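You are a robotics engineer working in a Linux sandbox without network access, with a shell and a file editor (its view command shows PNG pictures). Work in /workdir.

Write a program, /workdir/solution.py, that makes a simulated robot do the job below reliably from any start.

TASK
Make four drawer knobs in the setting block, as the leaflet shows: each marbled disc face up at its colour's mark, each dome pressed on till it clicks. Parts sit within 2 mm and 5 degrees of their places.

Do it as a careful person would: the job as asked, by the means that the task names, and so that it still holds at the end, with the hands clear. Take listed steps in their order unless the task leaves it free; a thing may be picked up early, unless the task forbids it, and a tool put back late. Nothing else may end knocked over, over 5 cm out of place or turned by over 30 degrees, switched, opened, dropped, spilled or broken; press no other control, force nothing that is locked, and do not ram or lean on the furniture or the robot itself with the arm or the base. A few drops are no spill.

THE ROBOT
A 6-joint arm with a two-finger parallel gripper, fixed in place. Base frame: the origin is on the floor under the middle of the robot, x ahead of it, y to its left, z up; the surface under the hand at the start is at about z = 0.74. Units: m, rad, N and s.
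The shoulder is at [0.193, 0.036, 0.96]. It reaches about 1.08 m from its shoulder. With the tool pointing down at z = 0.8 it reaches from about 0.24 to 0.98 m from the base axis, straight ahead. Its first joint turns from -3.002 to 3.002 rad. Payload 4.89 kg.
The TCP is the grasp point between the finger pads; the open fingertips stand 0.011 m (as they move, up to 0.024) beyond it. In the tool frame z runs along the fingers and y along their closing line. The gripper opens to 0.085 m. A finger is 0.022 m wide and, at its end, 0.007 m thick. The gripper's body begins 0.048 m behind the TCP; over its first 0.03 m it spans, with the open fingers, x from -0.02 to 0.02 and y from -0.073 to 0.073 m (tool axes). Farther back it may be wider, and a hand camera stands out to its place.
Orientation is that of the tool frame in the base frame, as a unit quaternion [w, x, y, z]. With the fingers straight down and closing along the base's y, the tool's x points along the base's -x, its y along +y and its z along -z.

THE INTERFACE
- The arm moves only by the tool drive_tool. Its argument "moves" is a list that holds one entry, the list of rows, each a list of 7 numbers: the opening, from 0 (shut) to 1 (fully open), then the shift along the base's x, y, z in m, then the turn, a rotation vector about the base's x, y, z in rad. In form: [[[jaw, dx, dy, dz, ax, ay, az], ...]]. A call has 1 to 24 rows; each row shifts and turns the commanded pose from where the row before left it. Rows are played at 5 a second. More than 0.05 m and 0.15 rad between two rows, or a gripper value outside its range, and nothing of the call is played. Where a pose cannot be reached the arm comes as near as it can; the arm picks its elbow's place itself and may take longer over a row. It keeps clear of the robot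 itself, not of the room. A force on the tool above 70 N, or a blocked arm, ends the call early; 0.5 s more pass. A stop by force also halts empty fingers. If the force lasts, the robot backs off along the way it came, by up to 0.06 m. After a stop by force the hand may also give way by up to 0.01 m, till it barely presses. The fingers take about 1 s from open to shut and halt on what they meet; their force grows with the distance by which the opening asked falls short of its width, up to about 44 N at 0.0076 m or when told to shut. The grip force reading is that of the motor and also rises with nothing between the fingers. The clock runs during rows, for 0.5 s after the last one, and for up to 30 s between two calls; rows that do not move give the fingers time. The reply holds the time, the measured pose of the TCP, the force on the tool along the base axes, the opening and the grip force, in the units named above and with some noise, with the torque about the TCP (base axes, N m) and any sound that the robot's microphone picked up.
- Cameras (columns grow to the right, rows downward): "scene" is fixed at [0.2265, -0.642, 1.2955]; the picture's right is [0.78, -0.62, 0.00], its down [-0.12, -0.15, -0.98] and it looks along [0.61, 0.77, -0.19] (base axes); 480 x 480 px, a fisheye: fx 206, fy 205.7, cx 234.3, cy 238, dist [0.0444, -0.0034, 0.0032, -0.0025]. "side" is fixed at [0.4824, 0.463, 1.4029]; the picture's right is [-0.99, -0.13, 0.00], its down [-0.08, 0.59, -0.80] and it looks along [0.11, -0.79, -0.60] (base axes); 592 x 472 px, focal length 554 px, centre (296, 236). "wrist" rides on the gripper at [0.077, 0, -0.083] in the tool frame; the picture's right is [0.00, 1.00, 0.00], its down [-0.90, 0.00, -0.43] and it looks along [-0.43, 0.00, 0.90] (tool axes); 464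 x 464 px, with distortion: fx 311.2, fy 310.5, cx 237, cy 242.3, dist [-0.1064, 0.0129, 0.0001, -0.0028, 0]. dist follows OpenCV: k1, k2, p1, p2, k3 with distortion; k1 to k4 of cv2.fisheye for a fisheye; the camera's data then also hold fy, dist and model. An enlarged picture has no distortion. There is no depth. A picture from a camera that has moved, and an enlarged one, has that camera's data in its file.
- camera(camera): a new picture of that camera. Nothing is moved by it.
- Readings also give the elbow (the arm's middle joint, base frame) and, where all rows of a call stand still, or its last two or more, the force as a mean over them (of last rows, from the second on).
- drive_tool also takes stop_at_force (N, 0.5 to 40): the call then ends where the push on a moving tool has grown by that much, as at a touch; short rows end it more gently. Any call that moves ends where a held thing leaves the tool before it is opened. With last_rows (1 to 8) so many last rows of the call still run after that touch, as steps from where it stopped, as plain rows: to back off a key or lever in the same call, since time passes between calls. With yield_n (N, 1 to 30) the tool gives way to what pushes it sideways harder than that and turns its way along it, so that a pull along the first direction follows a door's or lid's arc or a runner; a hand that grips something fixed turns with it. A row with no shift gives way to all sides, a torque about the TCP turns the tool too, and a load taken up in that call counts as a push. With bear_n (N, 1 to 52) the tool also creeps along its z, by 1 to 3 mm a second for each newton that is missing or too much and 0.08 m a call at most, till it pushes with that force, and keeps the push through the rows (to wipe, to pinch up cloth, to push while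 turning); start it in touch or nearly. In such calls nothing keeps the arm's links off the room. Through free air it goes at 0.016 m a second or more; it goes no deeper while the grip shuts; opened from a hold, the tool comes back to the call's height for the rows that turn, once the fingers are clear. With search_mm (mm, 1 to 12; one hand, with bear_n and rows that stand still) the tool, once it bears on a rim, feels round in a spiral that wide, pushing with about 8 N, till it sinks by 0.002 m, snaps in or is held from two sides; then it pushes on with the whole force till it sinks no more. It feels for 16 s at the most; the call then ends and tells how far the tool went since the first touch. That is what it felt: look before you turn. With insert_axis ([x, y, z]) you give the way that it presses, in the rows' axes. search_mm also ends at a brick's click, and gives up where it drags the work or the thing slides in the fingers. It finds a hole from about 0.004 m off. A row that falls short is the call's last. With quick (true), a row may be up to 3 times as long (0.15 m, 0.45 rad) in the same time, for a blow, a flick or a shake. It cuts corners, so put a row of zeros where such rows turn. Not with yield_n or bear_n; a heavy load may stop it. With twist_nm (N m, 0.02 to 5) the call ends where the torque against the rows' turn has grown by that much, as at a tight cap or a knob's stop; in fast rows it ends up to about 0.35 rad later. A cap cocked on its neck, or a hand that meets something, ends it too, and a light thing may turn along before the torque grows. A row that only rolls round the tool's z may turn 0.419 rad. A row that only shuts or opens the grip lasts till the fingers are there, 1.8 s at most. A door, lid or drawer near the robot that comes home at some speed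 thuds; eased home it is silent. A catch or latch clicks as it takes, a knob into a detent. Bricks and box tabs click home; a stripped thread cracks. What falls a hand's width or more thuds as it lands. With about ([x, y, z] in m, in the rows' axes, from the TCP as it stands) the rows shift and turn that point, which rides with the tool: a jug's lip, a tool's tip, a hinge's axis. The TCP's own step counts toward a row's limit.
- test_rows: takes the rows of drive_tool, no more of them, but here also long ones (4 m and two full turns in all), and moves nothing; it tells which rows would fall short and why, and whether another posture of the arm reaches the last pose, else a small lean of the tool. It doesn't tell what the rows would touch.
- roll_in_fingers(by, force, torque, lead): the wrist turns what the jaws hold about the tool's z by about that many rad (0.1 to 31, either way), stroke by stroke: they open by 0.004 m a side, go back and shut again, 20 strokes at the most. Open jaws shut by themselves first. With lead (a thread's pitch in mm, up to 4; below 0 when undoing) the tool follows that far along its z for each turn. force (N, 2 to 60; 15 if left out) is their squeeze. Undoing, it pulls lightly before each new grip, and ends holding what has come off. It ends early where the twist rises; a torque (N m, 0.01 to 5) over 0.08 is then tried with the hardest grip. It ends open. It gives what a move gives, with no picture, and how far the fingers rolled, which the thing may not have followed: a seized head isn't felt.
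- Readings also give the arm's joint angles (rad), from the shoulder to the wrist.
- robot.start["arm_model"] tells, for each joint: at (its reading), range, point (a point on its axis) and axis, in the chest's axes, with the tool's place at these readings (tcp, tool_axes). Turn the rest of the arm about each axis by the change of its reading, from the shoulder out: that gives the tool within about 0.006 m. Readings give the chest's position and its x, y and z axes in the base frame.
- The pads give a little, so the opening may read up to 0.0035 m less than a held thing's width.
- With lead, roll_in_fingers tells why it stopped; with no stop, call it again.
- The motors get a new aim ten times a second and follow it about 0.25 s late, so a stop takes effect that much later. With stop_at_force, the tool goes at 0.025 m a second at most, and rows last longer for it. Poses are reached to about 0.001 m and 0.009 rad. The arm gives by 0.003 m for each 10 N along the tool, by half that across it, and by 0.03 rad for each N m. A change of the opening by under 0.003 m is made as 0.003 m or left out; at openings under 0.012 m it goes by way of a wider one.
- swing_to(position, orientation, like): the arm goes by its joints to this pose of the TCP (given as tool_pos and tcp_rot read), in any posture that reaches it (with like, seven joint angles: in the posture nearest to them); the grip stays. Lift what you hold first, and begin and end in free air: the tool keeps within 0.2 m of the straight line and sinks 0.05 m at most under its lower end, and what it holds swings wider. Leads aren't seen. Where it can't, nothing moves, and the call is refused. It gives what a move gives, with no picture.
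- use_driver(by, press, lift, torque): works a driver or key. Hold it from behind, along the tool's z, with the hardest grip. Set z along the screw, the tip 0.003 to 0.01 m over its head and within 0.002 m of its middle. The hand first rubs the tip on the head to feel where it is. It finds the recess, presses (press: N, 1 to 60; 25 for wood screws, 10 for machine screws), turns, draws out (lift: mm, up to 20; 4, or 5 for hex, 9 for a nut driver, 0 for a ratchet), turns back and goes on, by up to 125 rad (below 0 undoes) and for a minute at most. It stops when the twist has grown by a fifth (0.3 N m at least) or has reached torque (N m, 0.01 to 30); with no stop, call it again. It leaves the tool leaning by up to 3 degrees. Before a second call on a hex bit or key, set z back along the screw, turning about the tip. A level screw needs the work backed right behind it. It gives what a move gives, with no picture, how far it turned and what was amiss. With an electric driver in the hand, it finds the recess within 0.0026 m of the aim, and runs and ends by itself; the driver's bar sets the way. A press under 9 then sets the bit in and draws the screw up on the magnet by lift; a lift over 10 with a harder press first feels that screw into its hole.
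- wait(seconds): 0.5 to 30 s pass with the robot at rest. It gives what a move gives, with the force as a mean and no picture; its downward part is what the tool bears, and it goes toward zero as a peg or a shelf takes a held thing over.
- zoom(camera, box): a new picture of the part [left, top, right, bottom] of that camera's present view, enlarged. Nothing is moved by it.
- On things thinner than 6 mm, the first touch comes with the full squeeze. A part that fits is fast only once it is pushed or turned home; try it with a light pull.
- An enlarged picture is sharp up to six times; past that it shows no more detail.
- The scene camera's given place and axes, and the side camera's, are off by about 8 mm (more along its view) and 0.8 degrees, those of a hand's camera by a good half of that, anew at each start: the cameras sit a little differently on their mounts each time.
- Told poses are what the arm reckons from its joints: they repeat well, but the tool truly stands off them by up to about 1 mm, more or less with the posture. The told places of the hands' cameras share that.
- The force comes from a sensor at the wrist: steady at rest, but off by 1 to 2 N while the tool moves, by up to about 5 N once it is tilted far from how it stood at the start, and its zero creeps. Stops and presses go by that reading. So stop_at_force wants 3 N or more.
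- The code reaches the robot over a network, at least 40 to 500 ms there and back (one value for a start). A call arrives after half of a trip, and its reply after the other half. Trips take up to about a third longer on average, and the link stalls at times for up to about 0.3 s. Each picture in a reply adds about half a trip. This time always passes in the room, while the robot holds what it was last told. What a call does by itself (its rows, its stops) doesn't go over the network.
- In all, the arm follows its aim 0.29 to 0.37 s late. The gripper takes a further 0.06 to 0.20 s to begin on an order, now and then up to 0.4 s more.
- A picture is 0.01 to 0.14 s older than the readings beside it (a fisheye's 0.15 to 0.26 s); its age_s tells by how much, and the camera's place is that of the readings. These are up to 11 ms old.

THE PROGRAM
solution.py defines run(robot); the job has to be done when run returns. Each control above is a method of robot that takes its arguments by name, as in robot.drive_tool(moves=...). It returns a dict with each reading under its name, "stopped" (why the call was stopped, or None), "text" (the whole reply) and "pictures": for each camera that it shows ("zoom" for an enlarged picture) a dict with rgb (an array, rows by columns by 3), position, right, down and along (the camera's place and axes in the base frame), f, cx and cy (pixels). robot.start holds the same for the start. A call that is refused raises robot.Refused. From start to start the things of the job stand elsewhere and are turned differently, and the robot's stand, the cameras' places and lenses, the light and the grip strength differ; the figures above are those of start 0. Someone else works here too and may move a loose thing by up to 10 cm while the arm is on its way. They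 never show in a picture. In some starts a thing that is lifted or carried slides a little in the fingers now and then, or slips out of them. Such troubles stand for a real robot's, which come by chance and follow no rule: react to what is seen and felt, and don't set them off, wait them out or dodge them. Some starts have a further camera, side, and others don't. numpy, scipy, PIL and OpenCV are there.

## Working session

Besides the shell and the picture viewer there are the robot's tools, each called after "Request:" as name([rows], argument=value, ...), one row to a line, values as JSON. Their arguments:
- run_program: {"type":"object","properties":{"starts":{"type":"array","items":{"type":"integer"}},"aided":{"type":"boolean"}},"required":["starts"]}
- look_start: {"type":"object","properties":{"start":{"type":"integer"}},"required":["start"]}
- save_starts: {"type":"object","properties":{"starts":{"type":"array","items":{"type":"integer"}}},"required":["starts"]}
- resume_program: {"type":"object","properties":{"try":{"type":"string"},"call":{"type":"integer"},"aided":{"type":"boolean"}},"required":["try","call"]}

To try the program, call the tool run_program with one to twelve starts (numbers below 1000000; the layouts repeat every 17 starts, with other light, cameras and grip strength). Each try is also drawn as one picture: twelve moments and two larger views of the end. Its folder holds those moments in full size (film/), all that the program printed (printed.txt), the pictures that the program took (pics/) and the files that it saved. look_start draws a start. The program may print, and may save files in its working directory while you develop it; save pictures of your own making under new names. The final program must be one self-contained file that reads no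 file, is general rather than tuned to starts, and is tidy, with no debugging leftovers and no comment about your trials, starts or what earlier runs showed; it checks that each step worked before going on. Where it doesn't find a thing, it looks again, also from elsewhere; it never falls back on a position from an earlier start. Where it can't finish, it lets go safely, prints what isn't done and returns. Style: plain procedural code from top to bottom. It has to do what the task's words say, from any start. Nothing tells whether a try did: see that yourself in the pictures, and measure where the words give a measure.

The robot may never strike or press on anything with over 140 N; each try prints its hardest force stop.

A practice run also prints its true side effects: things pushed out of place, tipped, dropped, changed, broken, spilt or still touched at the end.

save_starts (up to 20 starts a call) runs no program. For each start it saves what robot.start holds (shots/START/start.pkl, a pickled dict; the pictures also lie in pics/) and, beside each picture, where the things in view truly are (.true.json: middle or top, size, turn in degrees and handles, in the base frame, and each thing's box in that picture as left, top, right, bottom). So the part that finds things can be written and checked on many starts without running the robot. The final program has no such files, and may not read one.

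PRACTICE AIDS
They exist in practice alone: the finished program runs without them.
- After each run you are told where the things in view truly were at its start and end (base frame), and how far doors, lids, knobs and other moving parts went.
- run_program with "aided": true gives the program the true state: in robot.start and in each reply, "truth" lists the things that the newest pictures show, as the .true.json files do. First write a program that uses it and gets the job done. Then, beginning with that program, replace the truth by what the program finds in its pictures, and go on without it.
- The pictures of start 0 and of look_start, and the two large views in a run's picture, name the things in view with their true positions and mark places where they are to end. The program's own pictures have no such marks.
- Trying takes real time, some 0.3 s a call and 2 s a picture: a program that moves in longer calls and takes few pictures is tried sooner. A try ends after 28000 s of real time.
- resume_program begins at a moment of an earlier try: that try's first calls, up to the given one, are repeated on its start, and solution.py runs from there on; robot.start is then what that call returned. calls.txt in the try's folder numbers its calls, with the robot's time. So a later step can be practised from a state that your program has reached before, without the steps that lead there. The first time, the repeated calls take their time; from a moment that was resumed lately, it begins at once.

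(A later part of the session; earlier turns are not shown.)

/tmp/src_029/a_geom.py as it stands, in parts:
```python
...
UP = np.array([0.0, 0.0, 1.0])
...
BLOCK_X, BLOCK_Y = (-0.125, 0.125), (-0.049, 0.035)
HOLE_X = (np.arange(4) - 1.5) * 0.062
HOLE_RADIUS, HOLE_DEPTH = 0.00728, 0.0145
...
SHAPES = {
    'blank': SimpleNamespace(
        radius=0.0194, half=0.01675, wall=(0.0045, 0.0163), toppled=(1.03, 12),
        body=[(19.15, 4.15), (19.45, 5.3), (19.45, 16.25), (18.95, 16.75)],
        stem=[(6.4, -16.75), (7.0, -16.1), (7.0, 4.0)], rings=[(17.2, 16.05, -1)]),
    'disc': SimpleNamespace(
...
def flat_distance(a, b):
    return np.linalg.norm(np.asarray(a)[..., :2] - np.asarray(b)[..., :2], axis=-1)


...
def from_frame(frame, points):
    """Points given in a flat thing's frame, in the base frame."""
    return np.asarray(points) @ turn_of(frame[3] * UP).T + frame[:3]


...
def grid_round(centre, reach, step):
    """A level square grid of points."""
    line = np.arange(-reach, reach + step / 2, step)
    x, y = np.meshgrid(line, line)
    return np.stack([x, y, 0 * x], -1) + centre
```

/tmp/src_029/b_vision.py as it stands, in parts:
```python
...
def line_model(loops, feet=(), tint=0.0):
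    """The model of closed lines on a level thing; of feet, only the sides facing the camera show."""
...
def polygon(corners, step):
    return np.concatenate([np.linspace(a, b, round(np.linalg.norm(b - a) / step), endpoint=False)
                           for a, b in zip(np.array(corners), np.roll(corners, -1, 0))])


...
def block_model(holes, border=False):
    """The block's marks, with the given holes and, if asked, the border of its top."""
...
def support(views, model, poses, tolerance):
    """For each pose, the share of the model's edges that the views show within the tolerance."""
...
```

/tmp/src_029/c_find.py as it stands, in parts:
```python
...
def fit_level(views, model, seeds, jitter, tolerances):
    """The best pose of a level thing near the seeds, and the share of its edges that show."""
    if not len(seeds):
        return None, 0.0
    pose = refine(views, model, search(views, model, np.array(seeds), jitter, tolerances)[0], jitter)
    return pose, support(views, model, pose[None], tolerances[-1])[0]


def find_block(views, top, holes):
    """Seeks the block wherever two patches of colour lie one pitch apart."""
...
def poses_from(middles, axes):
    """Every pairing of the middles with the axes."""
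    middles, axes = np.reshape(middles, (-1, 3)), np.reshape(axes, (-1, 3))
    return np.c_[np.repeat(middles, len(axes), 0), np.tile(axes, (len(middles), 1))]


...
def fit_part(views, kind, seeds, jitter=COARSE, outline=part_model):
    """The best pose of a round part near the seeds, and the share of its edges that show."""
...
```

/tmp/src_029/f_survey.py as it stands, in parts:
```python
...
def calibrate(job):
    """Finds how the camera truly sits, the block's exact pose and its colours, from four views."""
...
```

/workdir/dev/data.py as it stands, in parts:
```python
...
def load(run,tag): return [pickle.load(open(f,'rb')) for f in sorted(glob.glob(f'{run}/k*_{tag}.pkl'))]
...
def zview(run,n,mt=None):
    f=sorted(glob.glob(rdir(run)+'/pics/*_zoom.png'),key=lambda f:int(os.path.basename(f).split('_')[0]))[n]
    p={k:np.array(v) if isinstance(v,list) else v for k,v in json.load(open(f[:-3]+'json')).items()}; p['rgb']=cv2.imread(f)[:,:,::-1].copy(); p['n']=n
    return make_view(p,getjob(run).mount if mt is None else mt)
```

```bash
cd /workdir; python - <<'E'
import json
d=json.load(open('shots/147/pics/000_side.true.json'))
T=d if isinstance(d,list) else next(v for v in d.values() if isinstance(v,list))
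print([t for t in T if 'setting block' in t['name']])
E
cat > dev/meas.py <<'E'
exec(open('/workdir/dev/data.py').read())
Q=[]
def views_round(job,place,reach,st): return [zview(R,Q.pop(0),job.mount) for _ in st]
for s in range(148,160):
    R=f'029_start{s}'; job=SimpleNamespace(mount=np.zeros(6),table=.74,done=[])
    n=next(i for i in range(30) if zview(R,i,job.mount).f>290)
    job.block,_=find_block([zview(R,n-1,job.mount)],.772,range(4)); Q[:]=range(n,n+4); calibrate(job)
    V=[zview(R,k,job.mount) for k in range(n,n+4)]
    # the block's two long top edges, measured from the row of empty holes
    ys=[]
    for y0 in BLOCK_Y:
        m=line_model([polygon([(-.1,0,0),(.1,0,0)],.005)]); dy=y0+np.arange(-.003,.0031,.0001)
        P=np.array([np.r_[from_frame(job.block,(0,y,0)),job.block[3]] for y in dy]); w=support(V,m,P,.0003); w=np.maximum(w-.8*w.max(),0); ys.append(1000*(w@dy)/w.sum())
    # finished knobs against the block's marks in the last picture
    v=zview(R,-1,job.mount); B,_=fit_level([v],block_model([]),[job.block],(.002,.002,0,.01),(.002,.001)); e=[]
    for x in HOLE_X:
        c=from_frame(B,(x,0,SHAPES['blank'].half-HOLE_DEPTH)); p,sc=fit_part([v],'blank',poses_from(grid_round(c,.004,.001),UP),(.001,.001,0,0,0,0),near_side_model); e.append(1000*flat_distance(p,c))
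    print(s,'edges %.1f %.1f -> row offset %.1f'%(*ys,-np.mean(ys)),'knob off hole',np.round(e,1))
E
timeout 560 python dev/meas.py
```

```text
[{'name': 'knob setting block', 'centre': [0.626, -0.314, 0.756], 'size': [0.25, 0.084, 0.032], 'yaw': -133.0, 'tilt': 0, 'foot_top_z': [0.74, 0.772], 'box': [258, 188, 371, 291]}]
148 edges -50.1 33.8 -> row offset 8.1 knob off hole [0.8 0.9 0.7 0.5]
149 edges -50.2 33.8 -> row offset 8.2 knob off hole [0.7 0.7 0.7 1.3]
150 edges -50.2 34.0 -> row offset 8.1 knob off hole [1.6 1.5 0.8 0.2]
151 edges -50.1 33.8 -> row offset 8.2 knob off hole [0.6 1.1 1.  0.4]
152 edges -50.2 33.9 -> row offset 8.1 knob off hole [1.3 1.2 0.8 0.7]
153 edges -50.1 33.9 -> row offset 8.1 knob off hole [1.7 0.4 0.5 0.7]
154 edges -50.0 34.1 -> row offset 7.9 knob off hole [0.7 0.7 0.8 0.3]
155 edges -50.0 34.0 -> row offset 8.0 knob off hole [0.7 0.8 0.1 0.6]
156 edges -50.1 34.0 -> row offset 8.1 knob off hole [4.  0.9 0.9 0.4]
157 edges -50.1 33.8 -> row offset 8.1 knob off hole [0.6 0.7 0.6 1.1]
158 edges -50.3 34.0 -> row offset 8.2 knob off hole [1.  1.9 0.8 2.3]
159 edges -50.1 34.0 -> row offset 8.1 knob off hole [0.7 1.1 0.3 0.3]
```

```bash
cd /workdir && python - <<'E'
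import numpy as np
D={148:((591,-340,-132),[659,-277,577,-368,535,-415,618,-323],[660,-277,618,-322,577,-368,535,-415]),
149:((582,-285,-135),[522,-356,566,-313,654,-225,610,-269],[653,-225,610,-269,565,-313,522,-356]),
150:((570,-364,-80),[573,-332,594,-455,584,-394,563,-271],[563,-272,573,-333,584,-394,594,-455]),
151:((566,-363,-130),[631,-296,552,-392,513,-440,592,-344],[632,-297,591,-344,552,-392,513,-441]),
152:((559,204,-16),[591,204,531,220,472,238,651,187],[472,238,532,220,592,203,651,187]),
153:((604,-298,-99),[617,-269,607,-330,598,-392,626,-208],[626,-208,616,-269,608,-331,599,-391]),
154:((594,-304,27),[619,-283,674,-255,508,-340,563,-312],[508,-340,563,-312,619,-283,674,-255]),
155:((520,-346,-43),[548,-361,457,-277,503,-320,594,-403],[458,-278,502,-320,549,-362,594,-403]),
156:((390,-560,-83),[402,-590,386,-467,394,-528,410,-651],[386,-468,394,-529,402,-590,410,-651]),
157:((620,-307,-160),[652,-305,535,-347,593,-326,710,-284],[710,-284,652,-305,594,-326,535,-347]),
158:((547,-319,-146),[577,-309,526,-343,475,-378,629,-274],[629,-274,577,-309,526,-343,474,-378]),
159:((655,131,-7),[749,127,687,134,564,150,626,142],[565,150,625,142,687,135,748,127])}
for s,((x,y,a),b,d) in D.items():
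    a=np.radians(a); u=np.array([np.cos(a),np.sin(a)]); v=np.array([-u[1],u[0]])
    H=np.array([x,y])+8.1*v+np.outer((np.arange(4)-1.5)*62,u)
    print(s,'%.1f'%np.linalg.norm(np.reshape(b,(4,1,2))-H,axis=2).min(0).max(),'%.1f'%np.linalg.norm(np.reshape(d,(4,2))-H,axis=1).max(),end=' | ')
E
echo; cmp solution.py runs/029_start159/solution.py && echo "solution.py is the tested file"
```

```text
148 0.9 1.0 | 149 0.5 0.9 | 150 1.2 1.5 | 151 1.4 1.7 | 152 0.9 1.0 | 153 1.0 1.6 | 154 1.2 1.2 | 155 1.1 1.4 | 156 0.8 1.5 | 157 1.2 1.2 | 158 0.7 0.7 | 159 1.3 1.4 | 
solution.py is the tested file
```

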